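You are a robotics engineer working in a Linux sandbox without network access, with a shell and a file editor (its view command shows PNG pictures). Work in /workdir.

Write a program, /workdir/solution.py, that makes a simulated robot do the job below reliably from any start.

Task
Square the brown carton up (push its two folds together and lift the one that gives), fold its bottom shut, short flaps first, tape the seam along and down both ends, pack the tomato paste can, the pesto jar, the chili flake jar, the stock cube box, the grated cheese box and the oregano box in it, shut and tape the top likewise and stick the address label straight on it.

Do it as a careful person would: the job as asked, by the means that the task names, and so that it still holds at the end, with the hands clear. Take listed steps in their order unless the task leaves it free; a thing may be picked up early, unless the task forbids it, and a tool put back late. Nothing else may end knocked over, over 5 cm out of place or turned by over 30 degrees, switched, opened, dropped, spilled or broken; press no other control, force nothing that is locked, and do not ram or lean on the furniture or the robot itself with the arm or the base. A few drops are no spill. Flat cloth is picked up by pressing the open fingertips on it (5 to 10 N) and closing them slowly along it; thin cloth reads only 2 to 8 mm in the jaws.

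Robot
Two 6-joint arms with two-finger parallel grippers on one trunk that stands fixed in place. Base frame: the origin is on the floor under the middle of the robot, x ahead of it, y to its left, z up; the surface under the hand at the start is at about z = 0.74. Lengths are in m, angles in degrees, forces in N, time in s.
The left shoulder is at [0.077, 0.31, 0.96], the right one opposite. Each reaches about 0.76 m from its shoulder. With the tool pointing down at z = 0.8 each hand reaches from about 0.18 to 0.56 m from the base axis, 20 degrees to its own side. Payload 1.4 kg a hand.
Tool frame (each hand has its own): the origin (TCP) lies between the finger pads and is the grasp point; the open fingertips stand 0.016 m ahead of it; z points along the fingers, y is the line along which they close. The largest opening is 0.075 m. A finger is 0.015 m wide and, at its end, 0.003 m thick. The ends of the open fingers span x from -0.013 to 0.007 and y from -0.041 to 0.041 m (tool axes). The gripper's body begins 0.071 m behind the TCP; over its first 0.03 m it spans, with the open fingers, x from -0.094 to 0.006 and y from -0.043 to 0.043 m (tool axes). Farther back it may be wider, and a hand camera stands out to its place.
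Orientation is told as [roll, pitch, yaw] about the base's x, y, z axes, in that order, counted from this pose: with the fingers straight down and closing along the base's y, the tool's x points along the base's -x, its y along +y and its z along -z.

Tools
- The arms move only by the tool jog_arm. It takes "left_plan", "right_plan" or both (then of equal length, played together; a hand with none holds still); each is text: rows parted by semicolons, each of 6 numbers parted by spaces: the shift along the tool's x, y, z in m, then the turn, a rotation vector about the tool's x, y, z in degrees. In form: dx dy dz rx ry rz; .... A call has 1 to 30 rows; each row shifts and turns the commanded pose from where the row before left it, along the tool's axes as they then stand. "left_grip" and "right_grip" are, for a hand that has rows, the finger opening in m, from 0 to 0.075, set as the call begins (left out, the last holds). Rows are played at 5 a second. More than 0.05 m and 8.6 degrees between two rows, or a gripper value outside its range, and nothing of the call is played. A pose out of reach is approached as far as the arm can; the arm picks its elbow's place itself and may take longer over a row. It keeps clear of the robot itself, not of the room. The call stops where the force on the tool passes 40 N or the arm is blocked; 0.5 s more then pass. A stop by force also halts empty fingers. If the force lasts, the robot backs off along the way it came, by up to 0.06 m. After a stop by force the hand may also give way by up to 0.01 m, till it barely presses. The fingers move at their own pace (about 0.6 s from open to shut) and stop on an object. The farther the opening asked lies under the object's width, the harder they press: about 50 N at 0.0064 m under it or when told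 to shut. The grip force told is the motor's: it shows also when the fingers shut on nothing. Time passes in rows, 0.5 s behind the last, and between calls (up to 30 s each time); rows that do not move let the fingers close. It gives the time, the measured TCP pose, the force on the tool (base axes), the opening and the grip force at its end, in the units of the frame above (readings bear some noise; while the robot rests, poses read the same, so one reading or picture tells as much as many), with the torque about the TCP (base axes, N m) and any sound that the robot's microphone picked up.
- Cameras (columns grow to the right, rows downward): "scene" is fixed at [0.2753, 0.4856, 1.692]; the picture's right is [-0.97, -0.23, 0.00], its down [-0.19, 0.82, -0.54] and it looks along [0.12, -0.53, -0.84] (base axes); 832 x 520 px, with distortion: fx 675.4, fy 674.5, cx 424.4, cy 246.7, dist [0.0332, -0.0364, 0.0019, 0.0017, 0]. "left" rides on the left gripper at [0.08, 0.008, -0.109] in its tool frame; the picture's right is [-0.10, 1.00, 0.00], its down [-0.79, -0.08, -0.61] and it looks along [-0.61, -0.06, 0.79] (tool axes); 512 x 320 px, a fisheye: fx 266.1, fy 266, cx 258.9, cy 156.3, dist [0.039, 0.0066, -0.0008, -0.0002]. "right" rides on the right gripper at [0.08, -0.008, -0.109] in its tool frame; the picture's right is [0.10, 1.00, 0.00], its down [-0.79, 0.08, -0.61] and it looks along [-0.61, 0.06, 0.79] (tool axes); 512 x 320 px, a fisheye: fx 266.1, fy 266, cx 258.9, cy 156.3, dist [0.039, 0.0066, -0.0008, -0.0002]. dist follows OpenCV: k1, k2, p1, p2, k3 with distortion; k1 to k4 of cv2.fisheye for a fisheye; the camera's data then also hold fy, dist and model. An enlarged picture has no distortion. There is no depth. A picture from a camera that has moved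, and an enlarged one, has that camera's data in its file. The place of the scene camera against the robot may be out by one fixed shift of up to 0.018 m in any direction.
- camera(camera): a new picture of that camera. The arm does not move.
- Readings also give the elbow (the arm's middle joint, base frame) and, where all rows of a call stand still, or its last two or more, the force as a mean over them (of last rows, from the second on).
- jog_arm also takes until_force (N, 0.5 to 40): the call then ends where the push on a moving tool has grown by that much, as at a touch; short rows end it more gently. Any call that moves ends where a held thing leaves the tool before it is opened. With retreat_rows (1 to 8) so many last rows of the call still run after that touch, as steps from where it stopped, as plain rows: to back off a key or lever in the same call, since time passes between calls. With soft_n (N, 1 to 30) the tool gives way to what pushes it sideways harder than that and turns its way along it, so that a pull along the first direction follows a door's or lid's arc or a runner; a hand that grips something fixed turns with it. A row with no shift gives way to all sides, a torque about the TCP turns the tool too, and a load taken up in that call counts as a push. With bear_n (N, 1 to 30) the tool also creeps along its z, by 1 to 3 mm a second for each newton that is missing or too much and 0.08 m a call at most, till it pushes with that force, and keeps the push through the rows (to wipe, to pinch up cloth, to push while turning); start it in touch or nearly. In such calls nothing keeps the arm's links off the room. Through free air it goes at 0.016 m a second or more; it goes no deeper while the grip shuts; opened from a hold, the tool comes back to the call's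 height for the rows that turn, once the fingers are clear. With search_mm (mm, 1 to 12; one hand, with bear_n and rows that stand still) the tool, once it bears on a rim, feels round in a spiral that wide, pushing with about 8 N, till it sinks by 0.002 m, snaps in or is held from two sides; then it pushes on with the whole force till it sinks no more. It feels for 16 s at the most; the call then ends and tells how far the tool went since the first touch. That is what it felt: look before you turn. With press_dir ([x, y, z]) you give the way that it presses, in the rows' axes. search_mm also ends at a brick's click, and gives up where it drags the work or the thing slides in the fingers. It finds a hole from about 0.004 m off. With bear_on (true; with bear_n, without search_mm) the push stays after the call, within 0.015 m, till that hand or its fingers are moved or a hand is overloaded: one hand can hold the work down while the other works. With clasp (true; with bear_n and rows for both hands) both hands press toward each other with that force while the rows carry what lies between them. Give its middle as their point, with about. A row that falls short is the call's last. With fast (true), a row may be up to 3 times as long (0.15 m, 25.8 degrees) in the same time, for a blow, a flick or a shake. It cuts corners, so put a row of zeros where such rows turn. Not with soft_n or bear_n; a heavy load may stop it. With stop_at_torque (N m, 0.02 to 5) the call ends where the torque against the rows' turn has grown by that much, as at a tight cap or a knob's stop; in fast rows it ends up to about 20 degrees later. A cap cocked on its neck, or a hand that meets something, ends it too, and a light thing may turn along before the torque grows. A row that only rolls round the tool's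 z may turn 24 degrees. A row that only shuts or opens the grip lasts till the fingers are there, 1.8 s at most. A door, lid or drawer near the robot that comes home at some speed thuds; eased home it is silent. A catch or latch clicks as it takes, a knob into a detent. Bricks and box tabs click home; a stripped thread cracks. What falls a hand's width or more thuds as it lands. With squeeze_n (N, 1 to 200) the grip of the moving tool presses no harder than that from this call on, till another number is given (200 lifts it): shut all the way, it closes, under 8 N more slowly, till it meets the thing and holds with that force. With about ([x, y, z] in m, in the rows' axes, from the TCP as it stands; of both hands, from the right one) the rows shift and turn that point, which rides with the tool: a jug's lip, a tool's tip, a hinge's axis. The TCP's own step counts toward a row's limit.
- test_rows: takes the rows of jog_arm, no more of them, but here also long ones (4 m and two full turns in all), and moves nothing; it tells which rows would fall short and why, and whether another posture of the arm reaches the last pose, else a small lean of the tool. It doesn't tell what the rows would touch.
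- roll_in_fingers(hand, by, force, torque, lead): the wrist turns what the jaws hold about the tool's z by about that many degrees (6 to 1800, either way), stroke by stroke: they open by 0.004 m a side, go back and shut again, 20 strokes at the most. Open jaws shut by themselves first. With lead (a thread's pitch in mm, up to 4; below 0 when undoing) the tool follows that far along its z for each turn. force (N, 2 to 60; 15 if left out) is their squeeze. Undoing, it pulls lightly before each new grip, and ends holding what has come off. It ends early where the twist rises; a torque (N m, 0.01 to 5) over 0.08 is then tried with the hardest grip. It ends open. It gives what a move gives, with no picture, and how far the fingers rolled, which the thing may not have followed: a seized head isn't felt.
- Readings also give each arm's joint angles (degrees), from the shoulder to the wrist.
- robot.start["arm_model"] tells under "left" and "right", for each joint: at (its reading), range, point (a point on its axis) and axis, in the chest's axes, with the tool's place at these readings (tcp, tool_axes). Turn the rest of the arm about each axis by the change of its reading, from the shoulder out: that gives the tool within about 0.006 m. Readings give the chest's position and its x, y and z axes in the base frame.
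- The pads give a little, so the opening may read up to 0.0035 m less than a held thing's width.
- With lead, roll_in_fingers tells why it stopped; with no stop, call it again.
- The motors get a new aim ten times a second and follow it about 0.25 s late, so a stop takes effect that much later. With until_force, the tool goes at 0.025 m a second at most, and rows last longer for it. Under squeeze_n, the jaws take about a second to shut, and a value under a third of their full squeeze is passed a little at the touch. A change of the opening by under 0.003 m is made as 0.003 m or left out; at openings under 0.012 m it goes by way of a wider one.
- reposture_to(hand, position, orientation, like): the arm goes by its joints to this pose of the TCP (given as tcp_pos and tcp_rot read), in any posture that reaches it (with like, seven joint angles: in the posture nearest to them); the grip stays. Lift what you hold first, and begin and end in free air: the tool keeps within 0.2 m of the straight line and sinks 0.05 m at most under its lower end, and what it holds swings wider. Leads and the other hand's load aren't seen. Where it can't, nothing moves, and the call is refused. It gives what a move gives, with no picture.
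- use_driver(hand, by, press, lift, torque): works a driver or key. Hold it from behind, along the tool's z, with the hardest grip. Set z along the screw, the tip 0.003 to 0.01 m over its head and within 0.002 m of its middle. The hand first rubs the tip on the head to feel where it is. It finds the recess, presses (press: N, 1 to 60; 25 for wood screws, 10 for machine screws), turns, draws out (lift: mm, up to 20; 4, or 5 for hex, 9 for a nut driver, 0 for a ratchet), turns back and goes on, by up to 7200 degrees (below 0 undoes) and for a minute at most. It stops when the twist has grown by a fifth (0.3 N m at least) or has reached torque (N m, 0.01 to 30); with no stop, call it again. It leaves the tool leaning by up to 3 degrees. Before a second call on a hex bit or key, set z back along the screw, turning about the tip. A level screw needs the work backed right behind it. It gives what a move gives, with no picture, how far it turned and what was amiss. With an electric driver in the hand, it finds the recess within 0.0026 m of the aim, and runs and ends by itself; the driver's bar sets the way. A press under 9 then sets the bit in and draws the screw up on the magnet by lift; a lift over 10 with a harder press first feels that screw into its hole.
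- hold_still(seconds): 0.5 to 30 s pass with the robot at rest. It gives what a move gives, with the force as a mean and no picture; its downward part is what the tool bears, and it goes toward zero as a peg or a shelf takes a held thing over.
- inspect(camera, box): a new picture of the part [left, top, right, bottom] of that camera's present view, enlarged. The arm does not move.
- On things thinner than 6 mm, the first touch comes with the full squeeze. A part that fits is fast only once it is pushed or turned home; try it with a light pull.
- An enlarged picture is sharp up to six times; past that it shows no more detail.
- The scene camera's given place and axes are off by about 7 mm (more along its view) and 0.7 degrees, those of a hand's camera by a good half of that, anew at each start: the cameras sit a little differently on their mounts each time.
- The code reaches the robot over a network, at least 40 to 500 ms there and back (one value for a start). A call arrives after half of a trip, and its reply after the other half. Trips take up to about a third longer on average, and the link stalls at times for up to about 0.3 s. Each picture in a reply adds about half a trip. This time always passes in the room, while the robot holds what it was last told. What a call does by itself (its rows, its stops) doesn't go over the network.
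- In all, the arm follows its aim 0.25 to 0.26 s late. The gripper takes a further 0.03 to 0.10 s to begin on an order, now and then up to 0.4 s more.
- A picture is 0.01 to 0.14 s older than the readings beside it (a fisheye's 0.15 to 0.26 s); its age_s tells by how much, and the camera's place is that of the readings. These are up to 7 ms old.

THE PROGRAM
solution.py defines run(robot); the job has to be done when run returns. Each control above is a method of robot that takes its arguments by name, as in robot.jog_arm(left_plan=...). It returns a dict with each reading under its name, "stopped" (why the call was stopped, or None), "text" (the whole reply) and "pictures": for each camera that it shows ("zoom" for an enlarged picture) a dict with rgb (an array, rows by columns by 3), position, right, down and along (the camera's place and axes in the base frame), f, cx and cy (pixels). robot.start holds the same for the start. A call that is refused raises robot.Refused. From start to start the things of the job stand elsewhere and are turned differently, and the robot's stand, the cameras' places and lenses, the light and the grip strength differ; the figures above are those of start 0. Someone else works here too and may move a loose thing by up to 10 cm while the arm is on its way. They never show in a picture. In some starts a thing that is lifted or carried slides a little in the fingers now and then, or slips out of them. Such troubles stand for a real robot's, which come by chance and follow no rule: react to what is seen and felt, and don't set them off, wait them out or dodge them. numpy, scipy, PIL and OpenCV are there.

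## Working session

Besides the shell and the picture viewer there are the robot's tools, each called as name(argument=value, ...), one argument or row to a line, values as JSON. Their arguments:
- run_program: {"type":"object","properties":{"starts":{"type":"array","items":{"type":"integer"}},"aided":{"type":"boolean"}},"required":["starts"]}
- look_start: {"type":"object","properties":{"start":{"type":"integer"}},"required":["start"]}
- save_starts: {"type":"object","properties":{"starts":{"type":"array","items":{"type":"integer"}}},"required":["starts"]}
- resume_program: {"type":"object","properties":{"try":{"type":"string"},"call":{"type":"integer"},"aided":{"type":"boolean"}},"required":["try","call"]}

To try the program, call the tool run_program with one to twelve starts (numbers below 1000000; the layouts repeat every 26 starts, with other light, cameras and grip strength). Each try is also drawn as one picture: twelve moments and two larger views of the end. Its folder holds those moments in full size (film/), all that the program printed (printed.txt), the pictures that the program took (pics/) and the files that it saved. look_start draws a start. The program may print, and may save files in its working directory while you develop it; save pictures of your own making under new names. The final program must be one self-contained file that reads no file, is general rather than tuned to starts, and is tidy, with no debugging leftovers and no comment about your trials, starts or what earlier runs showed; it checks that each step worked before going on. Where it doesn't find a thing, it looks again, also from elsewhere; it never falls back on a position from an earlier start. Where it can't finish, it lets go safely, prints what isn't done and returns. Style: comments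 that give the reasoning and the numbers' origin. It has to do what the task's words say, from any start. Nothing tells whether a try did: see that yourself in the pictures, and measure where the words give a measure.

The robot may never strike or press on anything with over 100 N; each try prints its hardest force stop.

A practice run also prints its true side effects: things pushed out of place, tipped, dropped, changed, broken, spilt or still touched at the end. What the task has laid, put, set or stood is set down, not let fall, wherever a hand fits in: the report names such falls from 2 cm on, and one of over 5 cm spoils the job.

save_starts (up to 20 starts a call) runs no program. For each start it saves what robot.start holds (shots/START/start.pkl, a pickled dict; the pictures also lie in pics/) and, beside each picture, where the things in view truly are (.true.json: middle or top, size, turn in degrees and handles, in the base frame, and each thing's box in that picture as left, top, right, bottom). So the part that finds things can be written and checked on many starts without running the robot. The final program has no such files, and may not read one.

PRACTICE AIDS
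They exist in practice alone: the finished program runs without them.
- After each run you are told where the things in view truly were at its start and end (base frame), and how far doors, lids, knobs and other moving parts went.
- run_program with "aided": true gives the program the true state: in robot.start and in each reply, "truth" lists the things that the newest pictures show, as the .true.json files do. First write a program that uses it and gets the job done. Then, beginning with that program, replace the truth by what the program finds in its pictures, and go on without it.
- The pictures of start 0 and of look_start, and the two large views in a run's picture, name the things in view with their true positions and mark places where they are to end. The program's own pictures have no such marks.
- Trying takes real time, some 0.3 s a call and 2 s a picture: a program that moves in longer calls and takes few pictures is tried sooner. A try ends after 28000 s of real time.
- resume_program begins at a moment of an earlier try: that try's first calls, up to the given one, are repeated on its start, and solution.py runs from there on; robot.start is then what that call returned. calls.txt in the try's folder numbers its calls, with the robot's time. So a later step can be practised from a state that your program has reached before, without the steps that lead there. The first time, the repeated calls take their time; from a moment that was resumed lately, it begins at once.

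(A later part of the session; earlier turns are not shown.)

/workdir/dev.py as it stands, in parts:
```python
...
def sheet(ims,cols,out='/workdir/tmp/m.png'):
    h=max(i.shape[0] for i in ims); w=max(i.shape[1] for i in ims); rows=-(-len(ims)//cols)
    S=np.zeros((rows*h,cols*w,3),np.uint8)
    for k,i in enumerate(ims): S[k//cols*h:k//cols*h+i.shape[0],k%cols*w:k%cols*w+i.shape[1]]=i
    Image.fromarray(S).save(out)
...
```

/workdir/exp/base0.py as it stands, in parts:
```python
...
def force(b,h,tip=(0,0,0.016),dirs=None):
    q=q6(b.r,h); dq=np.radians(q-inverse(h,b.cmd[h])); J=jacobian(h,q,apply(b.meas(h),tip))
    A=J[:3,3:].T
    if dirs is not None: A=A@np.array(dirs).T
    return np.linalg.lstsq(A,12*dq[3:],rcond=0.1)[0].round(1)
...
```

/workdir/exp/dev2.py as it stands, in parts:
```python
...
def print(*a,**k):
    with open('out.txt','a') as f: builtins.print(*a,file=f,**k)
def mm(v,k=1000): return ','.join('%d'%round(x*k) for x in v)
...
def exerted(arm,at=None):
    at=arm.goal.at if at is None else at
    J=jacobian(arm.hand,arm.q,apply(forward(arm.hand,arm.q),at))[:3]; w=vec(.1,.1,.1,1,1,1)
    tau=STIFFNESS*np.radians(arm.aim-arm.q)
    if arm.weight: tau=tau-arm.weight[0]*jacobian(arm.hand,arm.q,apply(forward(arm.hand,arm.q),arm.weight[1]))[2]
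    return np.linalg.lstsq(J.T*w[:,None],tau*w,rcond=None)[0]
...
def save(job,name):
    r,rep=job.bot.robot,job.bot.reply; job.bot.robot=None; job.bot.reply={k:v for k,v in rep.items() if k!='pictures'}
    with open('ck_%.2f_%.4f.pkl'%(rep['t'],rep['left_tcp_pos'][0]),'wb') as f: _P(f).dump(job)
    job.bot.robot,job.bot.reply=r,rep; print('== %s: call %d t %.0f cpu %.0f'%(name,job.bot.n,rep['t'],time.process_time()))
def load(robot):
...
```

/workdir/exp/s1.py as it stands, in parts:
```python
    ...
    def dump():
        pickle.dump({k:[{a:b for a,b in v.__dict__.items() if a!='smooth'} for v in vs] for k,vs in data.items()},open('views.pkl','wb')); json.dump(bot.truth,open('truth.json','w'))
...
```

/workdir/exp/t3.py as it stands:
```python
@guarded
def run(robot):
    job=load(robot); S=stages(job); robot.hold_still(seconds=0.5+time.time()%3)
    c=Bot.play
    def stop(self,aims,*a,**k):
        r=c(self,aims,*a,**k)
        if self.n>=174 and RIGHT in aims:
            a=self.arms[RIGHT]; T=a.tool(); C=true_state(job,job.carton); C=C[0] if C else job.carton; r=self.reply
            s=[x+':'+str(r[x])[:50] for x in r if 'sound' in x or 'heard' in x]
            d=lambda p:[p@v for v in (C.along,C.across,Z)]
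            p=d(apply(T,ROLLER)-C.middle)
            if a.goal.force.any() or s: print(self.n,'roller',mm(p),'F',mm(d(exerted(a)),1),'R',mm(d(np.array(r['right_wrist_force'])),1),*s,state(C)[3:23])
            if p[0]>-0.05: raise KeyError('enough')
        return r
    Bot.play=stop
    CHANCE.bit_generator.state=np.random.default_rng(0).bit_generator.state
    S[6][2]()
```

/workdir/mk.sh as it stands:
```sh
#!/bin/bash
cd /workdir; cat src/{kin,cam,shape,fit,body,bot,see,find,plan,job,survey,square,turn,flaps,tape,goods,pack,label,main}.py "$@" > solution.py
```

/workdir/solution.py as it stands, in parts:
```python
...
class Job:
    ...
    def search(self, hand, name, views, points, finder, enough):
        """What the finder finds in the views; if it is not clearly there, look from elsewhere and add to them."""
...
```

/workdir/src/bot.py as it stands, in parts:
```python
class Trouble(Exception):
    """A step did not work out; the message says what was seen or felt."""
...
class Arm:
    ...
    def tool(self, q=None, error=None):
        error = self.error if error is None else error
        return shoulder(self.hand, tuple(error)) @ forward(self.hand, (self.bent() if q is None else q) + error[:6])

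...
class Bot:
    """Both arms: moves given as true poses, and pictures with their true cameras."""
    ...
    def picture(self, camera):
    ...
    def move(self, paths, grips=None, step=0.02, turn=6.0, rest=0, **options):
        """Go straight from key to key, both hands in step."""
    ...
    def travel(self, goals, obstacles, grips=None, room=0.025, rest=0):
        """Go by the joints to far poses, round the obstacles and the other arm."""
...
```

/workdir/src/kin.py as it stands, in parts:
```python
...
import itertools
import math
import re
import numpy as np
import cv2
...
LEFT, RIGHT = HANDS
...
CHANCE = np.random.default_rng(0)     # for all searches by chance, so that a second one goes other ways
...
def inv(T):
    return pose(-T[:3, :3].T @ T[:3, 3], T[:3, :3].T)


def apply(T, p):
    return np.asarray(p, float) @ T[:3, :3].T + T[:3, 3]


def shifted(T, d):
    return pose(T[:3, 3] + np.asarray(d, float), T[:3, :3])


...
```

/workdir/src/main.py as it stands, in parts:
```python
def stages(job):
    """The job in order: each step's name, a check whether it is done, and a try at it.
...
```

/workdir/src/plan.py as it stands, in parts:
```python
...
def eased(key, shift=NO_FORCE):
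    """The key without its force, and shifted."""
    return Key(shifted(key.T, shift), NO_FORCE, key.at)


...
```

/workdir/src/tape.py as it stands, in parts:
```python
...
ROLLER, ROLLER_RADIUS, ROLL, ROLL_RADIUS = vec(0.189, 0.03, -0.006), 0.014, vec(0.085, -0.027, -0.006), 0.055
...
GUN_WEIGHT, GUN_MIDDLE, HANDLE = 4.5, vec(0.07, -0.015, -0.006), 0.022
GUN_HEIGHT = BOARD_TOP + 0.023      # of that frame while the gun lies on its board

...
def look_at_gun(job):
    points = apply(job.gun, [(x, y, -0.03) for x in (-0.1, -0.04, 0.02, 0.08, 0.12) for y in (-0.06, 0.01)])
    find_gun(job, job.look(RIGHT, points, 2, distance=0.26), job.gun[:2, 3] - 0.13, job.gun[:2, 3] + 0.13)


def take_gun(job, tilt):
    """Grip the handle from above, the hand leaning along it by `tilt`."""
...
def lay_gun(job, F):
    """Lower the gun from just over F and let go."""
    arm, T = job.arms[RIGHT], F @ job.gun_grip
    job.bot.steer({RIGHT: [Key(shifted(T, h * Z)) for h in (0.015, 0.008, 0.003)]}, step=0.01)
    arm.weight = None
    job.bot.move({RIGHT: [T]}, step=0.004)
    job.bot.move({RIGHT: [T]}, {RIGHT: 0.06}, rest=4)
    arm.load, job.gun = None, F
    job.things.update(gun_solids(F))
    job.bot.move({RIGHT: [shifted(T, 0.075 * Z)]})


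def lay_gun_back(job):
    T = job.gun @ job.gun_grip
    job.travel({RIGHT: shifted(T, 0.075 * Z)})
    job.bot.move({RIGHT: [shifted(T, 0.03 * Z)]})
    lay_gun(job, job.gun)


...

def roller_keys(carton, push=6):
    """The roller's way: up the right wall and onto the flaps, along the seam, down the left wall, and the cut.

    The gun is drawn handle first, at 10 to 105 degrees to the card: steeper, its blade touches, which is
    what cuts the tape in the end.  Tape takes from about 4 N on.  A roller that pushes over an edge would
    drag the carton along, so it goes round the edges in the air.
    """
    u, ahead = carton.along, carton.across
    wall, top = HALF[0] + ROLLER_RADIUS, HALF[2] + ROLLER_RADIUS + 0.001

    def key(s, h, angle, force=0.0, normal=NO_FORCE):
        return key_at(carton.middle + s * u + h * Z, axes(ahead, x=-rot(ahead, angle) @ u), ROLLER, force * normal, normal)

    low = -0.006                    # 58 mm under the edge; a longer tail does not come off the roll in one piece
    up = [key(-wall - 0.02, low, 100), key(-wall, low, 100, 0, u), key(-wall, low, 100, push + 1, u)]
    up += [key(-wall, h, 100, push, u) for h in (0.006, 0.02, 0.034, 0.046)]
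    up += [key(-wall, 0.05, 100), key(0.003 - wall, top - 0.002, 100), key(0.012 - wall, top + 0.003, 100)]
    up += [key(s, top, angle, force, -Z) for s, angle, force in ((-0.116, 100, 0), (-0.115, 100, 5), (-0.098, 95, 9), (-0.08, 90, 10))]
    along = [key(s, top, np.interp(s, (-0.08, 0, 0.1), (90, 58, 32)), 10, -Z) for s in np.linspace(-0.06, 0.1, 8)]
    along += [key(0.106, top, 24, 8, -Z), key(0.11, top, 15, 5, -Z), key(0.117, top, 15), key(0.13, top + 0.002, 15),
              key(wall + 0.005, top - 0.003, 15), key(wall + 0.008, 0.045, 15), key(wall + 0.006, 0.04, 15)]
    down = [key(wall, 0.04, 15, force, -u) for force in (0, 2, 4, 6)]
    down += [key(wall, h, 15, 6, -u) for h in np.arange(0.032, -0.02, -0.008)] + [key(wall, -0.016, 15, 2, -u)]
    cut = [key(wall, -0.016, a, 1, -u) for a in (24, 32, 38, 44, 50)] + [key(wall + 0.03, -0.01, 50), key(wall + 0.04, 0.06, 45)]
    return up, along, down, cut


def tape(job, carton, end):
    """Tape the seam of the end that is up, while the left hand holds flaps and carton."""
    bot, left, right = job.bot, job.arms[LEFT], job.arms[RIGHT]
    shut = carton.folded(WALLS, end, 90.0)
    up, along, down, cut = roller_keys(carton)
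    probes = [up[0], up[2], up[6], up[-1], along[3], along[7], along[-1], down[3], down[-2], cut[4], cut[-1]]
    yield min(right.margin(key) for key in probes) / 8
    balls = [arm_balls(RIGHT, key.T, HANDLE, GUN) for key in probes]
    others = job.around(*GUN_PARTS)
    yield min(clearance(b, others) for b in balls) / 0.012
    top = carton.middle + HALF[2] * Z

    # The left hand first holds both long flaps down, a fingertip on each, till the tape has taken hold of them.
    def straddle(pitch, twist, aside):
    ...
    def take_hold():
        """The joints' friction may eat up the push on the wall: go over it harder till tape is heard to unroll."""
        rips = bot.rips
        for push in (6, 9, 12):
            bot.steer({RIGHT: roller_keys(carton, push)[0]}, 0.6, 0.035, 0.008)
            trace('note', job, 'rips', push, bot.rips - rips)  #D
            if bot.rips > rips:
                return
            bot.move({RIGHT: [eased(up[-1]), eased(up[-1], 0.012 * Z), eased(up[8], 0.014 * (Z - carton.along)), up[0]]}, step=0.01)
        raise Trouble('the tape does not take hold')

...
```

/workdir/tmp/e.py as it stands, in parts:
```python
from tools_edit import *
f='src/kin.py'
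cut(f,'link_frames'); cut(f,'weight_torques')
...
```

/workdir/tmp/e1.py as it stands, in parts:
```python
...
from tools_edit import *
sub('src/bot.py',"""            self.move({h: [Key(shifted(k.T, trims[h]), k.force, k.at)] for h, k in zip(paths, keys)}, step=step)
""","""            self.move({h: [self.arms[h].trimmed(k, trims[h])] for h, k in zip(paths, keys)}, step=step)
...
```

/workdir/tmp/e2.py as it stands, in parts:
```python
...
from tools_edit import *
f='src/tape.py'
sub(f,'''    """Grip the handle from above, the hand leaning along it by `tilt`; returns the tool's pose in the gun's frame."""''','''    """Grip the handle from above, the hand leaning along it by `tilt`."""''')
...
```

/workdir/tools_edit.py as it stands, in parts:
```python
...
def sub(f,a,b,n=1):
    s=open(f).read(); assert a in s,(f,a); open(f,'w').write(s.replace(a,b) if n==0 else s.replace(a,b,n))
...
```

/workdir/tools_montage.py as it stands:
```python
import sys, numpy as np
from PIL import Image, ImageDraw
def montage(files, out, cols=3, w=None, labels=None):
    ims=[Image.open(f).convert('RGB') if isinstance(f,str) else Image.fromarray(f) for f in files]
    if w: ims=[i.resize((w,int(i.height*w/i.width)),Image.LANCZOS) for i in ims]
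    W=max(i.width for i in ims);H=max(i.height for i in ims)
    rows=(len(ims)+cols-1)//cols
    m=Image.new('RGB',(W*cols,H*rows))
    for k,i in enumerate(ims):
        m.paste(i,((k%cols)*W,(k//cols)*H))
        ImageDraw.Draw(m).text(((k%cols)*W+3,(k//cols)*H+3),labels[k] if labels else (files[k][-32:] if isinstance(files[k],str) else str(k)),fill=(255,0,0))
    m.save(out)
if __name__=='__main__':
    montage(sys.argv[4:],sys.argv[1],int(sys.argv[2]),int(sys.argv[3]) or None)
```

resume_program(
  try="109_start100",
  call=158,
  aided=true,
)

```text
start 100: the program ran to its end; ended at 449 s after 33 calls; force stops 0; side effects: parcel gun is still touched; picture: runs/114_start100/film.png
truly, at the start (base frame, m): brown carton middle [0.527, 0.022, 0.742], turned -102.0 degrees; tomato paste can middle [0.45, 0.368, 0.78], turned -95.0 degrees; brown carton inside top [0.483, 0.031, 0.828], turned -102.0 degrees; pesto jar middle [0.548, 0.369, 0.782], turned -90.0 degrees; chili flake jar middle [0.646, 0.37, 0.784], turned -85.0 degrees; stock cube box middle [0.451, 0.268, 0.764], turned -91.0 degrees; grated cheese box middle [0.549, 0.269, 0.778], turned -86.0 degrees; oregano box middle [0.647, 0.27, 0.774], turned -92.0 degrees; address label middle [0.624, -0.358, 0.815], turned -74.0 degrees; brown carton back bottom flap middle [0.399, -0.124, 0.752], turned to 0.0 degrees (shut 90.0, open 0.0); brown carton right bottom flap middle [0.395, -0.159, 0.745], turned to -0.0 degrees (shut 90.0, open 0.0); brown carton front bottom flap middle [0.435, 0.042, 0.742], turned to 0.0 degrees (shut 90.0, open 0.0); brown carton left bottom flap middle [0.447, 0.075, 0.749], turned to 0.0 degrees (shut 90.0, open 0.0); brown carton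 back wall middle [0.491, -0.144, 0.752], turned to 178.0 degrees (shut 90.0, open 0.0); brown carton left wall middle [0.535, 0.056, 0.749], turned to 2.0 degrees (shut 90.0, open 0.0); brown carton back top flap middle [0.582, -0.164, 0.752], turned to 0.0 degrees (shut 90.0, open 0.0)
truly, at the end (base frame, m): brown carton middle [0.419, -0.164, 0.876], turned -54.0 degrees; tomato paste can middle [0.45, 0.368, 0.78], turned -95.0 degrees; brown carton inside top [0.489, -0.113, 0.921], turned -54.0 degrees; pesto jar middle [0.548, 0.369, 0.782], turned -90.0 degrees; chili flake jar middle [0.646, 0.37, 0.784], turned -85.0 degrees; stock cube box middle [0.451, 0.268, 0.764], turned -91.0 degrees; grated cheese box middle [0.549, 0.269, 0.778], turned -86.0 degrees; oregano box middle [0.647, 0.27, 0.774], turned -92.0 degrees; address label middle [0.624, -0.358, 0.815], turned -74.0 degrees; red tape gun middle [0.52, -0.148, 1.091], turned -53.0 degrees; brown carton back bottom flap middle [0.528, -0.092, 0.927], turned to 90.3 degrees (shut 90.0, open 0.0); brown carton front bottom flap middle [0.454, -0.139, 0.927], turned to 90.3 degrees (shut 90.0, open 0.0); brown carton right bottom flap middle [0.539, -0.178, 0.923], turned to 90.1 degrees (shut 90.0, open 0.0); brown carton left bottom flap middle [0.443, -0.053, 0.923], turned to 90.1 degrees (shut 90.0, open 0.0); brown carton back wall middle [0.563, -0.067, 0.876], turned to 92.3 degrees (shut 90.0, open 0.0); brown carton right wall middle [0.563, -0.214, 0.876], turned to 87.7 degrees (shut 90.0, open 0.0)
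truly, parts that move: brown carton back bottom flap turns from 90 (shut) to 0 (open) degrees: 0 at the start, 0 to 90.3 on the way, 90.3 at the end; brown carton right bottom flap turns from 90 (shut) to 0 (open) degrees: -0 at the start, -0 to 90.2 on the way, 90.1 at the end; brown carton front bottom flap turns from 90 (shut) to 0 (open) degrees: 0 at the start, 0 to 90.3 on the way, 90.3 at the end; brown carton left bottom flap turns from 90 (shut) to 0 (open) degrees: 0 at the start, 0 to 90.2 on the way, 90.1 at the end; brown carton back wall turns from 90 (shut) to 0 (open) degrees: 178 at the start, 92.2 to 178 on the way, 92.3 at the end; brown carton left wall turns from 90 (shut) to 0 (open) degrees: 2 at the start, 2 to 87.8 on the way, 87.7 at the end; brown carton back top flap turns from 90 (shut) to 0 (open) degrees: 0 at the start, 0 to 0 on the way, 0 at the end; brown carton right wall turns from 90 (shut) to 0 (open) degrees: 87.8 at the start, 87.7 to 87.8 on the way, 87.7 at the end
```

```bash
cd /workdir && cut -c1-170 runs/114_start100/out.txt | head -50
```

```text
resume 109_start100/ck_377.80_0.3710.pkl 1.03
[tape 71]162 tape (0.495,-0.113,36.7) 0.95
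[glance 72 72 d-1,1]175 roller -140,4,-6 F 8,3,-2 R -3,-3,-5 491,-115,36 sh88 90,
176 roller -139,4,0 F 6,1,1 R -6,-1,-6 491,-115,36 sh88 90,
177 roller -140,4,20 F 7,3,-1 R -9,3,-5 heard:rip 491,-115,36 sh88 90,
178 roller -140,6,34 F 7,3,-1 R -2,-3,-6 491,-115,36 sh88 90,
179 roller -140,6,47 F 7,3,-1 R -5,0,-7 heard:rip 491,-115,36 sh88 90,
184 roller -114,4,66 F 0,0,-4 R 0,-1,-2 heard:rip 491,-115,36 sh88 90,
185 roller -104,5,68 F 1,2,-10 R -2,2,3 491,-115,36 sh88 90,
186 roller -84,7,68 F 1,-1,-9 R -3,2,6 heard:rip 491,-115,36 sh88 90,
186 rips 6 4
189 roller -69,9,70 F 1,-1,-9 R -1,2,7 heard:rip 491,-116,36 sh88 90,
190 roller -43,6,72 F 1,-1,-8 R -1,0,6 heard:rip 491,-116,36 sh88 90,
FAILED KeyError('enough') stop:3102 < follow:809 < move:828 < steer:837 < draw:2326 < perform:1372 < expect:1535
```

```bash
cd /workdir && python3 - <<'E'
from tools_edit import *
sub('src/kin.py',"import math\nimport re\n","import math\n")
sub('src/bot.py',"""bool(re.search(r'\\brip\\b', reply.get('text', '')))""","""'rip' in str(reply.get('heard'))""")
sub('src/tape.py',"for push in (6, 9, 12)","for push in WALL_PUSHES")
sub('src/tape.py',"def roller_keys(carton, push=6)","def roller_keys(carton, push)")
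sub('src/tape.py',"= roller_keys(carton)\n","= roller_keys(carton, WALL_PUSHES[0])\n")
sub('src/tape.py',"GUN_HEIGHT = ","WALL_PUSHES = (8, 10, 13)           # N, of the roller on the first wall, try by try\nGUN_HEIGHT = ")
s=open('exp/t3.py').read().replace("    c=Bot.play\n","    c=Bot.play; globals()['WALL_PUSHES']=(2,8,10)\n").replace("if p[0]>-0.05: raise KeyError('enough')","").replace("if a.goal.force.any() or s:","if a.goal.force.any() and p[0]<-0.07:")
open('exp/t3.py','w').write(s)
E
./mk.sh exp/dev2.py exp/t3.py && python3 -c "import ast;ast.parse(open('/workdir/solution.py').read())"
```

```text
(no output)
```

resume_program(
  try="109_start100",
  call=158,
  aided=true,
)

```text
start 100: the program ran to its end; ended at 539 s after 81 calls; force stops 0; side effects: none; picture: runs/115_start100/film.png
truly, at the start (base frame, m): brown carton middle [0.527, 0.022, 0.742], turned -102.0 degrees; tomato paste can middle [0.45, 0.368, 0.78], turned -95.0 degrees; brown carton inside top [0.483, 0.031, 0.828], turned -102.0 degrees; pesto jar middle [0.548, 0.369, 0.782], turned -90.0 degrees; chili flake jar middle [0.646, 0.37, 0.784], turned -85.0 degrees; stock cube box middle [0.451, 0.268, 0.764], turned -91.0 degrees; grated cheese box middle [0.549, 0.269, 0.778], turned -86.0 degrees; oregano box middle [0.647, 0.27, 0.774], turned -92.0 degrees; address label middle [0.624, -0.358, 0.815], turned -74.0 degrees; brown carton back bottom flap middle [0.399, -0.124, 0.752], turned to 0.0 degrees (shut 90.0, open 0.0); brown carton right bottom flap middle [0.395, -0.159, 0.745], turned to -0.0 degrees (shut 90.0, open 0.0); brown carton front bottom flap middle [0.435, 0.042, 0.742], turned to 0.0 degrees (shut 90.0, open 0.0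); brown carton left bottom flap middle [0.447, 0.075, 0.749], turned to 0.0 degrees (shut 90.0, open 0.0); brown carton back wall middle [0.491, -0.144, 0.752], turned to 178.0 degrees (shut 90.0, open 0.0); brown carton left wall middle [0.535, 0.056, 0.749], turned to 2.0 degrees (shut 90.0, open 0.0); brown carton back top flap middle [0.582, -0.164, 0.752], turned to 0.0 degrees (shut 90.0, open 0.0)
truly, at the end (base frame, m): brown carton middle [0.422, -0.166, 0.876], turned -54.0 degrees; tomato paste can middle [0.45, 0.368, 0.78], turned -95.0 degrees; brown carton inside top [0.492, -0.115, 0.921], turned -54.0 degrees; pesto jar middle [0.548, 0.369, 0.782], turned -90.0 degrees; chili flake jar middle [0.646, 0.37, 0.784], turned -85.0 degrees; stock cube box middle [0.451, 0.268, 0.764], turned -91.0 degrees; grated cheese box middle [0.549, 0.269, 0.778], turned -86.0 degrees; oregano box middle [0.647, 0.27, 0.774], turned -92.0 degrees; address label middle [0.624, -0.358, 0.815], turned -74.0 degrees; brown carton front bottom flap middle [0.45, -0.146, 0.953], turned to 53.4 degrees (shut 90.0, open 0.0); brown carton left bottom flap middle [0.446, -0.055, 0.924], turned to 88.9 degrees (shut 90.0, open 0.0); brown carton left wall middle [0.422, -0.019, 0.876], turned to 87.8 degrees (shut 90.0, open 0.0); brown carton right bottom flap middle [0.542, -0.18, 0.924], turned to 89.0 degrees (shut 90.0, open 0.0); brown carton right wall middle [0.566, -0.216, 0.876], turned to 87.8 degrees (shut 90.0, open 0.0); brown carton back bottom flap middle [0.538, -0.089, 0.953], turned to 53.4 degrees (shut 90.0, open 0.0); brown carton front top flap middle [0.422, -0.166, 0.783], turned to 0.2 degrees (shut 90.0, open 0.0)
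truly, parts that move: brown carton back bottom flap turns from 90 (shut) to 0 (open) degrees: 0 at the start, 0 to 90.3 on the way, 53.4 at the end; brown carton right bottom flap turns from 90 (shut) to 0 (open) degrees: -0 at the start, -0 to 90.1 on the way, 89 at the end; brown carton front bottom flap turns from 90 (shut) to 0 (open) degrees: 0 at the start, 0 to 90.3 on the way, 53.4 at the end; brown carton left bottom flap turns from 90 (shut) to 0 (open) degrees: 0 at the start, 0 to 90.1 on the way, 88.9 at the end; brown carton back wall turns from 90 (shut) to 0 (open) degrees: 178 at the start, 91.9 to 178 on the way, 92.2 at the end; brown carton left wall turns from 90 (shut) to 0 (open) degrees: 2 at the start, 2 to 88.1 on the way, 87.8 at the end; brown carton back top flap turns from 90 (shut) to 0 (open) degrees: 0 at the start, 0 to 0 on the way, 0 at the end; brown carton right wall turns from 90 (shut) to 0 (open) degrees: 87.8 at the start, 87.7 to 87.8 on the way, 87.8 at the end
```

```bash
cd /workdir && cut -c1-170 runs/115_start100/out.txt | head -50
```

```text
resume 109_start100/ck_377.80_0.3710.pkl 1.03
[tape 70]162 tape (0.495,-0.113,36.7) 0.95
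[glance 72 72 d-1,1]175 roller -141,6,-4 F 3,1,-1 R -3,1,-6 491,-115,36 sh88 90,
176 roller -141,5,3 F 2,-1,1 R 0,-1,-6 491,-115,36 sh88 90,
177 roller -141,5,19 F 2,0,1 R -1,0,-5 491,-115,36 sh88 90,
178 roller -142,6,35 F 2,0,0 R -3,-1,-5 491,-115,36 sh88 90,
179 roller -141,6,46 F 2,-1,1 R -2,0,-6 491,-115,36 sh88 90,
184 roller -115,4,64 F 0,-2,-2 R -1,-1,-2 491,-116,36 sh88 90,
185 roller -112,5,64 F 2,2,-8 R -1,-2,1 491,-115,36 sh88 90,
186 roller -77,4,65 F 1,0,-9 R -3,2,5 491,-115,36 sh88 90,
186 rips 2 0
190 roller -139,3,-6 F 9,0,0 R -9,0,-6 491,-115,36 sh88 90,
191 roller -139,0,-1 F 8,1,2 R -7,0,-7 491,-115,36 sh88 90,
192 roller -139,4,17 F 8,1,2 R -6,-2,-6 491,-115,36 sh88 90,
193 roller -139,5,32 F 8,0,2 R -10,2,-4 491,-115,36 sh88 90,
194 roller -139,6,44 F 7,-2,4 R -7,0,-7 491,-115,36 sh88 90,
199 roller -115,2,63 F 0,-1,-3 R 1,-2,-2 492,-115,36 sh88 90,
200 roller -111,4,65 F 2,1,-8 R -3,-1,5 492,-115,36 sh88 90,
201 roller -78,4,66 F 1,-1,-8 R -2,1,4 492,-115,36 sh88 90,
201 rips 8 0
205 roller -137,1,-9 F 11,0,1 R -10,4,-4 492,-115,36 sh88 90,
206 roller -136,0,-1 F 9,-1,3 R -6,-3,-7 492,-115,36 sh88 90,
207 roller -136,4,18 F 9,-1,3 R -9,-1,-7 492,-115,36 sh88 90,
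208 roller -136,3,33 F 10,0,3 R -8,0,-6 492,-115,36 sh88 90,
209 roller -136,2,45 F 10,1,2 R -9,-1,-7 492,-115,36 sh88 90,
214 roller -113,2,65 F 0,1,-5 R 0,-1,-3 492,-115,36 sh88 90,
215 roller -109,3,66 F 2,5,-10 R 0,-2,1 493,-115,36 sh88 90,
216 roller -79,5,66 F 1,-1,-8 R -3,1,5 493,-115,36 sh88 90,
216 rips 10 0
Backing off: the tape does not take hold
238 LOOK91 63,156 k1 497,-115,37 sh88 52,86,54,91/0,-1,0,-0 
```

```bash
cd /workdir && ls runs/115_start100/film runs/113_start100/film; python3 - <<'E'
from PIL import Image
import glob
a=Image.open('/workdir/runs/113_start100/film.png'); b=Image.open('/workdir/runs/114_start100/film.png'); print(a.size)
o=Image.new('RGB',(1280,800)); o.paste(a.crop((0,600,1280,1000)),(0,0)); o.paste(b.crop((0,600,1280,1000)),(0,400)); o.save('/workdir/tmp/m.png')
E
```

```text
runs/113_start100/film:
00_378s.png
01_378s.png
02_399s.png
03_399s.png
04_399s.png
05_421s.png
06_421s.png
07_443s.png
08_443s.png
09_443s.png
10_448s.png
11_448s.png

runs/115_start100/film:
00_378s.png
01_402s.png
02_402s.png
03_424s.png
04_447s.png
05_447s.png
06_470s.png
07_470s.png
08_497s.png
09_523s.png
10_523s.png
11_539s.png
(1280, 1000)
```

View /workdir/tmp/m.png

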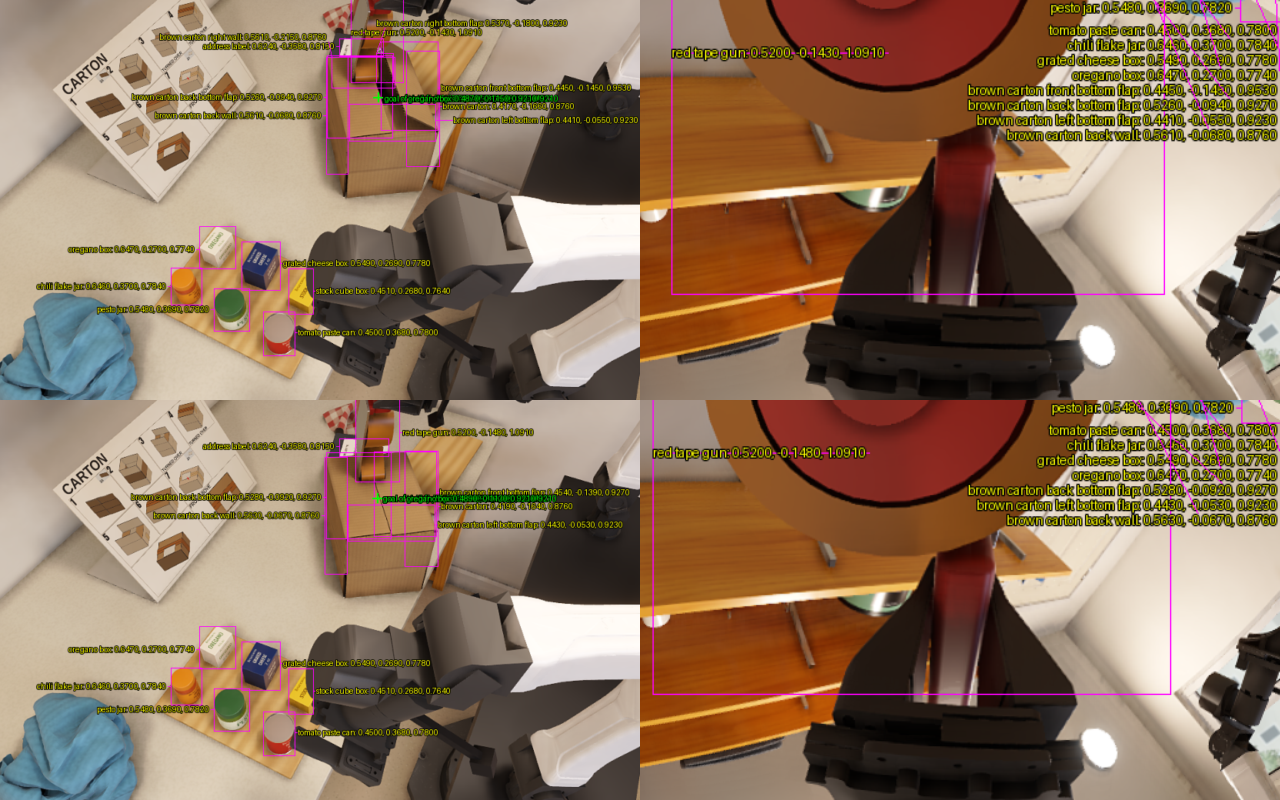

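```bash
cd /workdir && cat src/cam.py | sed -n 1,85p; cat > exp/t3.py <<'E'
@guarded
def run(robot):
    job=load(robot); b=job.bot; a=job.arms[RIGHT]; data=[]
    def shot(tag):
        v=b.picture(RIGHT); g=b.now.get('red tape gun'); T=a.tool()
        data.append((tag,{k:x for k,x in v.__dict__.items() if k not in('smooth','screens')},T,g)); print(tag,g and mm(apply(inv(T),g['centre']),1e4),'%.1f'%(1000*a.gap),b.reply['right_finger_force'],end=' | ')
    up=roller_keys(job.carton,8)[0]
    for i in range(5):
        look_at_gun(job); take_gun(job,0); shot('grip')
        b.move({RIGHT: [shifted(job.gun, 0.03 * Z), shifted(job.gun, 0.075 * Z)]}, step=0.01,rest=2); shot('lift')
        job.travel({RIGHT: up[0].T},rest=2); shot('wall')
        lay_gun_back(job); print()
        pickle.dump(data,open('gun.pkl','wb'))
    print(data[0][3])
E
./mk.sh exp/dev2.py exp/t3.py
```

```text
class View:
    """One picture with its camera model; T is the camera's pose (right, down, along) in the base frame."""

    def __init__(self, pic, gains=1.0):
        self.rgb = np.clip(np.rint(pic['rgb'] * gains), 0, 255).astype(np.uint8)
        self.smooth = cv2.GaussianBlur(self.rgb.astype(np.float32), (0, 0), 0.7)
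        self.h, self.w = self.rgb.shape[:2]
        U, _, Vt = np.linalg.svd(np.column_stack([pic['right'], pic['down'], pic['along']]))
        self.T = pose(pic['position'], U @ Vt)
        self.f = vec(pic['f'], pic.get('fy', pic['f']))
        self.c = vec(pic['cx'], pic['cy'])
        self.hidden, self.screens = np.zeros((self.h, self.w), np.uint8), []       # what blocks the sight: pixels, boxes
        self.model = pic.get('model')
        self.dist = np.asarray(pic.get('dist', np.zeros(5)), float)

    def _distort(self, xy):
        if self.model != 'radial':
            return xy
        k1, k2, p1, p2, k3 = self.dist
        x, y = xy[..., 0], xy[..., 1]
        r2 = np.minimum(x * x + y * y, 1.2)
        k = 1 + r2 * (k1 + r2 * (k2 + r2 * k3))
        return np.stack([x * k + 2 * p1 * x * y + p2 * (r2 + 2 * x * x),
                         y * k + p1 * (r2 + 2 * y * y) + 2 * p2 * x * y], -1)

    def _bend(self, angle):
        a2 = angle * angle
        k = self.dist
        return 1 + a2 * (k[0] + a2 * (k[1] + a2 * (k[2] + a2 * k[3])))

    def project(self, points, T=None):
        p = apply(inv(self.T if T is None else T), points)
        if self.model == 'fisheye':
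            r = np.maximum(np.hypot(p[..., 0], p[..., 1]), 1e-9)
            angle = np.minimum(np.arctan2(r, p[..., 2]), 1.8)
            xy = p[..., :2] * (angle * self._bend(angle) / r)[..., None]
        else:
            xy = self._distort(p[..., :2] / np.maximum(p[..., 2:], 1e-3))
        return xy * self.f + self.c

    def rays(self, pixels, T=None):
        seen = (np.asarray(pixels, float) - self.c) / self.f
        if self.model == 'fisheye':
            r = np.maximum(np.linalg.norm(seen, axis=-1), 1e-9)
            angle = r
            for _ in range(8):
                angle = r / self._bend(angle)
            d = np.concatenate([seen * (np.sin(angle) / r)[..., None], np.cos(angle)[..., None]], -1)
        else:
            xy = seen
            for _ in range(8):
                xy = xy + seen - self._distort(xy)
            d = unit(np.concatenate([xy, np.ones_like(xy[..., :1])], -1))
        return d @ (self.T if T is None else T)[:3, :3].T

    def on_plane(self, pixels, height):
        d = self.rays(pixels)
        return self.T[:3, 3] + d * ((height - self.T[2, 3]) / d[..., 2])[..., None]

    def inside(self, pixels, border=0):
        u, v = pixels[..., 0], pixels[..., 1]
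        return (u >= border) & (v >= border) & (u <= self.w - 1 - border) & (v <= self.h - 1 - border)

    def sample(self, pixels, image=None):
        m = np.asarray(pixels, np.float32)
        return cv2.remap(self.rgb if image is None else image, m[..., 0], m[..., 1], cv2.INTER_LINEAR)

    def hide(self, balls):
        """Mark the pixels that these balls (the robot) may cover."""
        local = apply(inv(self.T), balls[:, :3])
        distance = np.linalg.norm(local, axis=1)
        seen = (local[:, 2] > 0.3 * distance) & (distance > balls[:, 3] + 0.06)
        for p, r, d in zip(self.project(balls[seen, :3]), balls[seen, 3], distance[seen]):
            cv2.circle(self.hidden, (int(p[0]), int(p[1])), int(self.f[0] * (r + 0.007) / d), 1, -1)

    def visible(self, pixels):
        u = np.clip(pixels[..., 0], 0, self.w - 1).astype(int)
        v = np.clip(pixels[..., 1], 0, self.h - 1).astype(int)
        return self.inside(pixels, 2) & (self.hidden[v, u] == 0)

    def shows(self, points):
        sight = points.reshape(-1, 3) - self.T[:3, 3]
        return self.visible(self.project(points)) & (ray_hits(self.T[:3, 3], sight, self.screens) > 1).reshape(points.shape[:-1])
```

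resume_program(
  try="109_start100",
  call=158,
  aided=true,
)

```text
start 100: the program ran to its end; ended at 605 s after 100 calls; force stops 0; side effects: none; picture: runs/116_start100/film.png
truly, at the start (base frame, m): brown carton middle [0.527, 0.022, 0.742], turned -102.0 degrees; tomato paste can middle [0.45, 0.368, 0.78], turned -95.0 degrees; brown carton inside top [0.483, 0.031, 0.828], turned -102.0 degrees; pesto jar middle [0.548, 0.369, 0.782], turned -90.0 degrees; chili flake jar middle [0.646, 0.37, 0.784], turned -85.0 degrees; stock cube box middle [0.451, 0.268, 0.764], turned -91.0 degrees; grated cheese box middle [0.549, 0.269, 0.778], turned -86.0 degrees; oregano box middle [0.647, 0.27, 0.774], turned -92.0 degrees; address label middle [0.624, -0.358, 0.815], turned -74.0 degrees; brown carton back bottom flap middle [0.399, -0.124, 0.752], turned to 0.0 degrees (shut 90.0, open 0.0); brown carton right bottom flap middle [0.395, -0.159, 0.745], turned to -0.0 degrees (shut 90.0, open 0.0); brown carton front bottom flap middle [0.435, 0.042, 0.742], turned to 0.0 degrees (shut 90.0, open 0.0); brown carton left bottom flap middle [0.447, 0.075, 0.749], turned to 0.0 degrees (shut 90.0, open 0.0); brown carton back wall middle [0.491, -0.144, 0.752], turned to 178.0 degrees (shut 90.0, open 0.0); brown carton left wall middle [0.535, 0.056, 0.749], turned to 2.0 degrees (shut 90.0, open 0.0); brown carton back top flap middle [0.582, -0.164, 0.752], turned to 0.0 degrees (shut 90.0, open 0.0)
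truly, at the end (base frame, m): brown carton middle [0.419, -0.164, 0.876], turned -54.0 degrees; tomato paste can middle [0.45, 0.368, 0.78], turned -95.0 degrees; brown carton inside top [0.489, -0.113, 0.921], turned -54.0 degrees; pesto jar middle [0.548, 0.369, 0.782], turned -90.0 degrees; chili flake jar middle [0.646, 0.37, 0.784], turned -85.0 degrees; stock cube box middle [0.451, 0.268, 0.764], turned -91.0 degrees; grated cheese box middle [0.549, 0.269, 0.778], turned -86.0 degrees; oregano box middle [0.647, 0.27, 0.774], turned -92.0 degrees; address label middle [0.624, -0.358, 0.816], turned -74.0 degrees; brown carton left bottom flap middle [0.443, -0.053, 0.924], turned to 88.9 degrees (shut 90.0, open 0.0); brown carton left wall middle [0.419, -0.017, 0.876], turned to 87.8 degrees (shut 90.0, open 0.0); red tape gun middle [0.491, -0.485, 0.778], turned 85.0 degrees; brown carton front bottom flap middle [0.447, -0.144, 0.953], turned to 53.2 degrees (shut 90.0, open 0.0); packing board middle [0.468, -0.464, 0.744], turned -94.0 degrees; brown carton back bottom flap middle [0.535, -0.087, 0.953], turned to 53.1 degrees (shut 90.0, open 0.0); brown carton left top flap middle [0.419, -0.017, 0.787], turned to -0.0 degrees (shut 90.0, open 0.0)
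truly, parts that move: brown carton back bottom flap turns from 90 (shut) to 0 (open) degrees: 0 at the start, 0 to 53.1 on the way, 53.1 at the end; brown carton right bottom flap turns from 90 (shut) to 0 (open) degrees: -0 at the start, -0 to 89.1 on the way, 89.1 at the end; brown carton front bottom flap turns from 90 (shut) to 0 (open) degrees: 0 at the start, 0 to 53.2 on the way, 53.2 at the end; brown carton left bottom flap turns from 90 (shut) to 0 (open) degrees: 0 at the start, 0 to 88.9 on the way, 88.9 at the end; brown carton back wall turns from 90 (shut) to 0 (open) degrees: 178 at the start, 92.2 to 178 on the way, 92.2 at the end; brown carton left wall turns from 90 (shut) to 0 (open) degrees: 2 at the start, 2 to 87.8 on the way, 87.8 at the end; brown carton back top flap turns from 90 (shut) to 0 (open) degrees: 0 at the start, 0 to 0 on the way, 0 at the end; brown carton right wall turns from 90 (shut) to 0 (open) degrees: 87.8 at the start, 87.8 to 87.8 on the way, 87.8 at the end
```

```bash
cd /workdir && cut -c1-270 runs/116_start100/out.txt | head -50
```

```text
resume 109_start100/ck_377.80_0.3710.pkl 1.03
[tape 71][glance 74 72 d-1,1]grip 479,-162,-72 21.7 54.9 | lift 477,-162,-60 21.7 54.6 | wall 463,-164,-84 21.7 54.5 | 
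[tape 72][glance 72 72 d1,3]grip 497,-159,-77 21.7 55.1 | lift 487,-165,-82 21.7 55.0 | wall 480,-164,-90 21.7 55.0 | 
[tape 75][glance 72 70 d1,3]grip 501,-162,-44 21.7 54.5 | lift 494,-166,-72 21.7 55.7 | wall 495,-167,-53 21.7 55.0 | 
[tape 73][glance 71 72 d-1,1]grip 486,-172,-71 21.7 55.1 | lift 493,-162,-73 21.7 55.0 | wall 465,-140,-104 21.7 55.0 | 
[tape 73]FAILED Trouble('no free way for the right hand to [ 0.5  -0.54  0.85]') travel:860 < travel:858 < travel:1425 < take_gun:2192 < run:3098 < run:3046
```

```bash
cd /workdir && python3 - <<'E'
from tools_edit import *
sub('src/tape.py',"""    job.bot.move({RIGHT: [T]}, step=0.004)
    job.bot.move({RIGHT: [T]}, {RIGHT: 0.06}, rest=4)
""","""    job.bot.move({RIGHT: [eased(arm.goal, -0.003 * Z)]}, step=0.004)
    job.bot.move({RIGHT: [arm.goal]}, {RIGHT: 0.06}, rest=4)
""")
sub('src/tape.py',"    job.bot.move({RIGHT: [shifted(T, 0.075 * Z)]})\n\n\ndef lay_gun_back","    job.bot.move({RIGHT: [eased(arm.goal, 0.075 * Z)]})\n\n\ndef lay_gun_back")
E
cat > exp/t3.py <<'E'
@guarded
def run(robot):
    job=load(robot); b=job.bot; a=job.arms[RIGHT]; data=[]
    play=Bot.play
    def say(tag):
        g=b.now.get('red tape gun'); T=a.tool(); print(tag,'roller',mm(apply(T,ROLLER)),g and mm(apply(inv(T),g['centre'])),'F',mm(exerted(a),1),end=' | ')
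    def parts(self,aims,grips=None,**o):
        if not(a.weight and RIGHT in aims and len(aims[RIGHT])>14 and not done): return play(self,aims,grips,**o)
        say('before')
        for i in range(0,len(aims[RIGHT]),4):
            play(self,{h:q[i:i+4] for h,q in aims.items()},grips,**o); say(i)
        done.append(1)
    Bot.play=parts
    tg=take_gun
    def shot(tag):
        v=b.picture(RIGHT); data.append((tag,{k:x for k,x in v.__dict__.items() if k not in('smooth','screens')},a.tool(),b.now.get('red tape gun'))); say(tag); pickle.dump(data,open('gun.pkl','wb'))
    def tg2(job,tilt): done.clear(); tg(job,tilt); shot('grip')
    globals()['take_gun']=tg2
    st=Bot.steer
    def steer(self,paths,*x,**k):
        if x: shot('wall'); print(); raise Trouble('enough')
        return st(self,paths,*x,**k)
    Bot.steer=steer; done=[]
    for i in range(3):
        CHANCE.bit_generator.state=np.random.default_rng(0).bit_generator.state
        stages(job)[6][2](); print('gun at',mm(job.gun[:2,3]))
E
./mk.sh exp/dev2.py exp/t3.py
```

```text
(no output)
```

resume_program(
  try="109_start100",
  call=158,
  aided=true,
)

```text
start 100: the program ran to its end; ended at 651 s after 134 calls; force stops 0; side effects: none; picture: runs/117_start100/film.png
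truly, at the start (base frame, m): brown carton middle [0.527, 0.022, 0.742], turned -102.0 degrees; tomato paste can middle [0.45, 0.368, 0.78], turned -95.0 degrees; brown carton inside top [0.483, 0.031, 0.828], turned -102.0 degrees; pesto jar middle [0.548, 0.369, 0.782], turned -90.0 degrees; chili flake jar middle [0.646, 0.37, 0.784], turned -85.0 degrees; stock cube box middle [0.451, 0.268, 0.764], turned -91.0 degrees; grated cheese box middle [0.549, 0.269, 0.778], turned -86.0 degrees; oregano box middle [0.647, 0.27, 0.774], turned -92.0 degrees; address label middle [0.624, -0.358, 0.815], turned -74.0 degrees; brown carton back bottom flap middle [0.399, -0.124, 0.752], turned to 0.0 degrees (shut 90.0, open 0.0); brown carton right bottom flap middle [0.395, -0.159, 0.745], turned to -0.0 degrees (shut 90.0, open 0.0); brown carton front bottom flap middle [0.435, 0.042, 0.742], turned to 0.0 degrees (shut 90.0, open 0.0); brown carton left bottom flap middle [0.447, 0.075, 0.749], turned to 0.0 degrees (shut 90.0, open 0.0); brown carton back wall middle [0.491, -0.144, 0.752], turned to 178.0 degrees (shut 90.0, open 0.0); brown carton left wall middle [0.535, 0.056, 0.749], turned to 2.0 degrees (shut 90.0, open 0.0); brown carton back top flap middle [0.582, -0.164, 0.752], turned to 0.0 degrees (shut 90.0, open 0.0)
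truly, at the end (base frame, m): brown carton middle [0.435, -0.179, 0.876], turned -54.0 degrees; tomato paste can middle [0.45, 0.368, 0.78], turned -95.0 degrees; brown carton inside top [0.505, -0.128, 0.921], turned -54.0 degrees; pesto jar middle [0.548, 0.369, 0.782], turned -90.0 degrees; chili flake jar middle [0.646, 0.37, 0.784], turned -85.0 degrees; stock cube box middle [0.451, 0.268, 0.764], turned -91.0 degrees; grated cheese box middle [0.549, 0.269, 0.778], turned -86.0 degrees; oregano box middle [0.647, 0.27, 0.774], turned -92.0 degrees; address label middle [0.624, -0.358, 0.815], turned -74.0 degrees; brown carton front bottom flap middle [0.463, -0.159, 0.953], turned to 53.4 degrees (shut 90.0, open 0.0); brown carton right bottom flap middle [0.553, -0.192, 0.924], turned to 89.0 degrees (shut 90.0, open 0.0); brown carton left bottom flap middle [0.459, -0.067, 0.924], turned to 88.6 degrees (shut 90.0, open 0.0); brown carton left wall middle [0.434, -0.031, 0.876], turned to 88.6 degrees (shut 90.0, open 0.0); brown carton back bottom flap middle [0.549, -0.1, 0.953], turned to 53.4 degrees (shut 90.0, open 0.0); brown carton right wall middle [0.578, -0.228, 0.876], turned to 88.6 degrees (shut 90.0, open 0.0); brown carton front top flap middle [0.435, -0.179, 0.783], turned to 0.7 degrees (shut 90.0, open 0.0)
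truly, parts that move: brown carton back bottom flap turns from 90 (shut) to 0 (open) degrees: 0 at the start, 0 to 90.3 on the way, 53.4 at the end; brown carton right bottom flap turns from 90 (shut) to 0 (open) degrees: -0 at the start, -0 to 90.2 on the way, 89 at the end; brown carton front bottom flap turns from 90 (shut) to 0 (open) degrees: 0 at the start, 0 to 90.3 on the way, 53.4 at the end; brown carton left bottom flap turns from 90 (shut) to 0 (open) degrees: 0 at the start, 0 to 90.2 on the way, 88.6 at the end; brown carton back wall turns from 90 (shut) to 0 (open) degrees: 178 at the start, 91.4 to 178 on the way, 91.4 at the end; brown carton left wall turns from 90 (shut) to 0 (open) degrees: 2 at the start, 2 to 88.6 on the way, 88.6 at the end; brown carton back top flap turns from 90 (shut) to 0 (open) degrees: 0 at the start, 0 to 0 on the way, 0 at the end; brown carton right wall turns from 90 (shut) to 0 (open) degrees: 87.8 at the start, 87.7 to 88.6 on the way, 88.6 at the end
```

```bash
cd /workdir && cut -c1-700 runs/117_start100/out.txt | head -50
```

```text
resume 109_start100/ck_377.80_0.3710.pkl 1.03
[tape 71]162 tape (0.495,-0.113,36.7) 0.95
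[glance 73 71 d-1,1]grip roller 524,-331,778 52,-16,-6 F 1,-1,-8 | before roller 528,-329,855 51,-17,-6 F 1,0,-2 | 0 roller 563,-351,1033 52,-19,-7 F 1,0,-2 | 4 roller 555,-305,1084 51,-18,-7 F 0,0,0 | 8 roller 529,-261,1064 53,-17,-8 F -1,0,1 | 12 roller 512,-245,1029 50,-18,-8 F 0,0,0 | 16 roller 527,-250,986 50,-16,-8 F -2,-1,1 | 20 roller 575,-261,961 49,-16,-8 F -2,-1,0 | 24 roller 602,-249,906 50,-14,-7 F 0,0,0 | 28 roller 593,-240,875 49,-15,-7 F -1,-1,0 | wall roller 593,-240,875 49,-15,-7 F -1,-1,0 | 
Backing off: enough
202 LOOK91 59,158 k1 500,-118,37 sh88 52,86,54,89/0,-0,1,1 
gun at 482,-516
[tape 72]207 tape (0.5,-0.118,36.7) 0.95
[glance 72 71 d-1,1]grip roller 531,-325,776 51,-17,-7 F 1,-1,-8 | before roller 534,-325,852 51,-17,-8 F 0,-1,1 | 0 roller 575,-351,1037 52,-20,-7 F 0,0,0 | 4 roller 561,-308,1090 51,-18,-8 F 0,0,-1 | 8 roller 534,-261,1075 52,-17,-8 F 0,0,0 | 12 roller 518,-245,1041 53,-17,-6 F 0,0,0 | 16 roller 525,-249,995 51,-16,-6 F -1,0,1 | 20 roller 567,-261,966 50,-15,-5 F -4,-2,1 | 24 roller 611,-259,935 51,-15,-6 F -4,-3,0 | 28 roller 595,-243,877 52,-16,-4 F -1,-1,0 | wall roller 595,-243,877 52,-16,-4 F -1,-1,0 | 
Backing off: enough
247 LOOK84 98,150 k1 502,-121,36 sh89 52,87,53,91/1,-0,1,0 
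gun at 484,-510
[tape 67]252 tape (0.502,-0.121,36.4) 0.95
[glance 72 70 d-1,1]grip roller 536,-322,777 50,-18,-6 F 1,-1,-9 | before roller 537,-322,854 51,-16,-6 F 0,0,-1 | 0 roller 574,-350,1041 50,-19,-5 F 0,0,-1 | 4 roller 566,-310,1096 50,-18,-7 F 2,0,-2 | 8 roller 539,-262,1080 51,-18,-7 F -1,-1,1 | 12 roller 517,-243,1042 51,-16,-4 F -1,0,1 | 16 roller 528,-249,995 50,-15,-6 F -5,-2,2 | 20 roller 569,-263,966 50,-16,-4 F -6,-3,1 | 24 roller 618,-266,932 48,-15,-5 F -7,-5,1 | 28 roller 602,-249,866 48,-15,-5 F -10,-7,2 | wall roller 602,-249,866 48,-15,-5 F -10,-7,2 | 
Backing off: enough
292 LOOK81 97,138 k1 509,-128,36 sh89 52,86,53,91/1,-0,1,0 
gun at 485,-507
```

```bash
cd /workdir && ls runs/117_start100/film; grep camera runs/117_start100/calls.txt | tail -22 | awk '{printf "%s:%s ",$1,$2}'; cat > tmp/a.py <<'E'
exec(open('/workdir/dev.py').read())
D=pickle.load(open('/workdir/runs/117_start100/gun.pkl','rb'))
sheet([d[1]['rgb'] for d in D],2)
for d in D: print(d[0],d[1]['q'])
E
python3 tmp/a.py
```

```text
00_378s.png
01_400s.png
02_421s.png
03_446s.png
04_470s.png
05_496s.png
06_496s.png
07_523s.png
08_552s.png
09_586s.png
10_619s.png
11_651s.png
158:378.8 160:382.7 162:385.6 166:400.1 171:407.3 181:424.4 201:464.2 202:464.8 204:470.2 207:479.4 211:494.0 216:501.3 226:518.6 246:558.0 247:558.6 249:563.0 252:572.0 256:586.7 261:594.0 271:611.1 291:650.5 292:651.1 grip [-31.6533  61.7771  59.7392  58.7985  91.277   62.1364]
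wall [-11.3596  28.8962  98.0025 -36.9595  42.2197  10.2236]
grip [-30.8695  61.1172  61.2333  58.067   91.4435  64.5139]
wall [-11.6025  29.3576  96.363  -35.265   41.9676   9.8352]
grip [-30.3538  61.1588  60.9777  58.3267  91.4502  65.5398]
wall [-12.0719  31.8348  95.0475 -36.1838  41.8017   9.8916]
```

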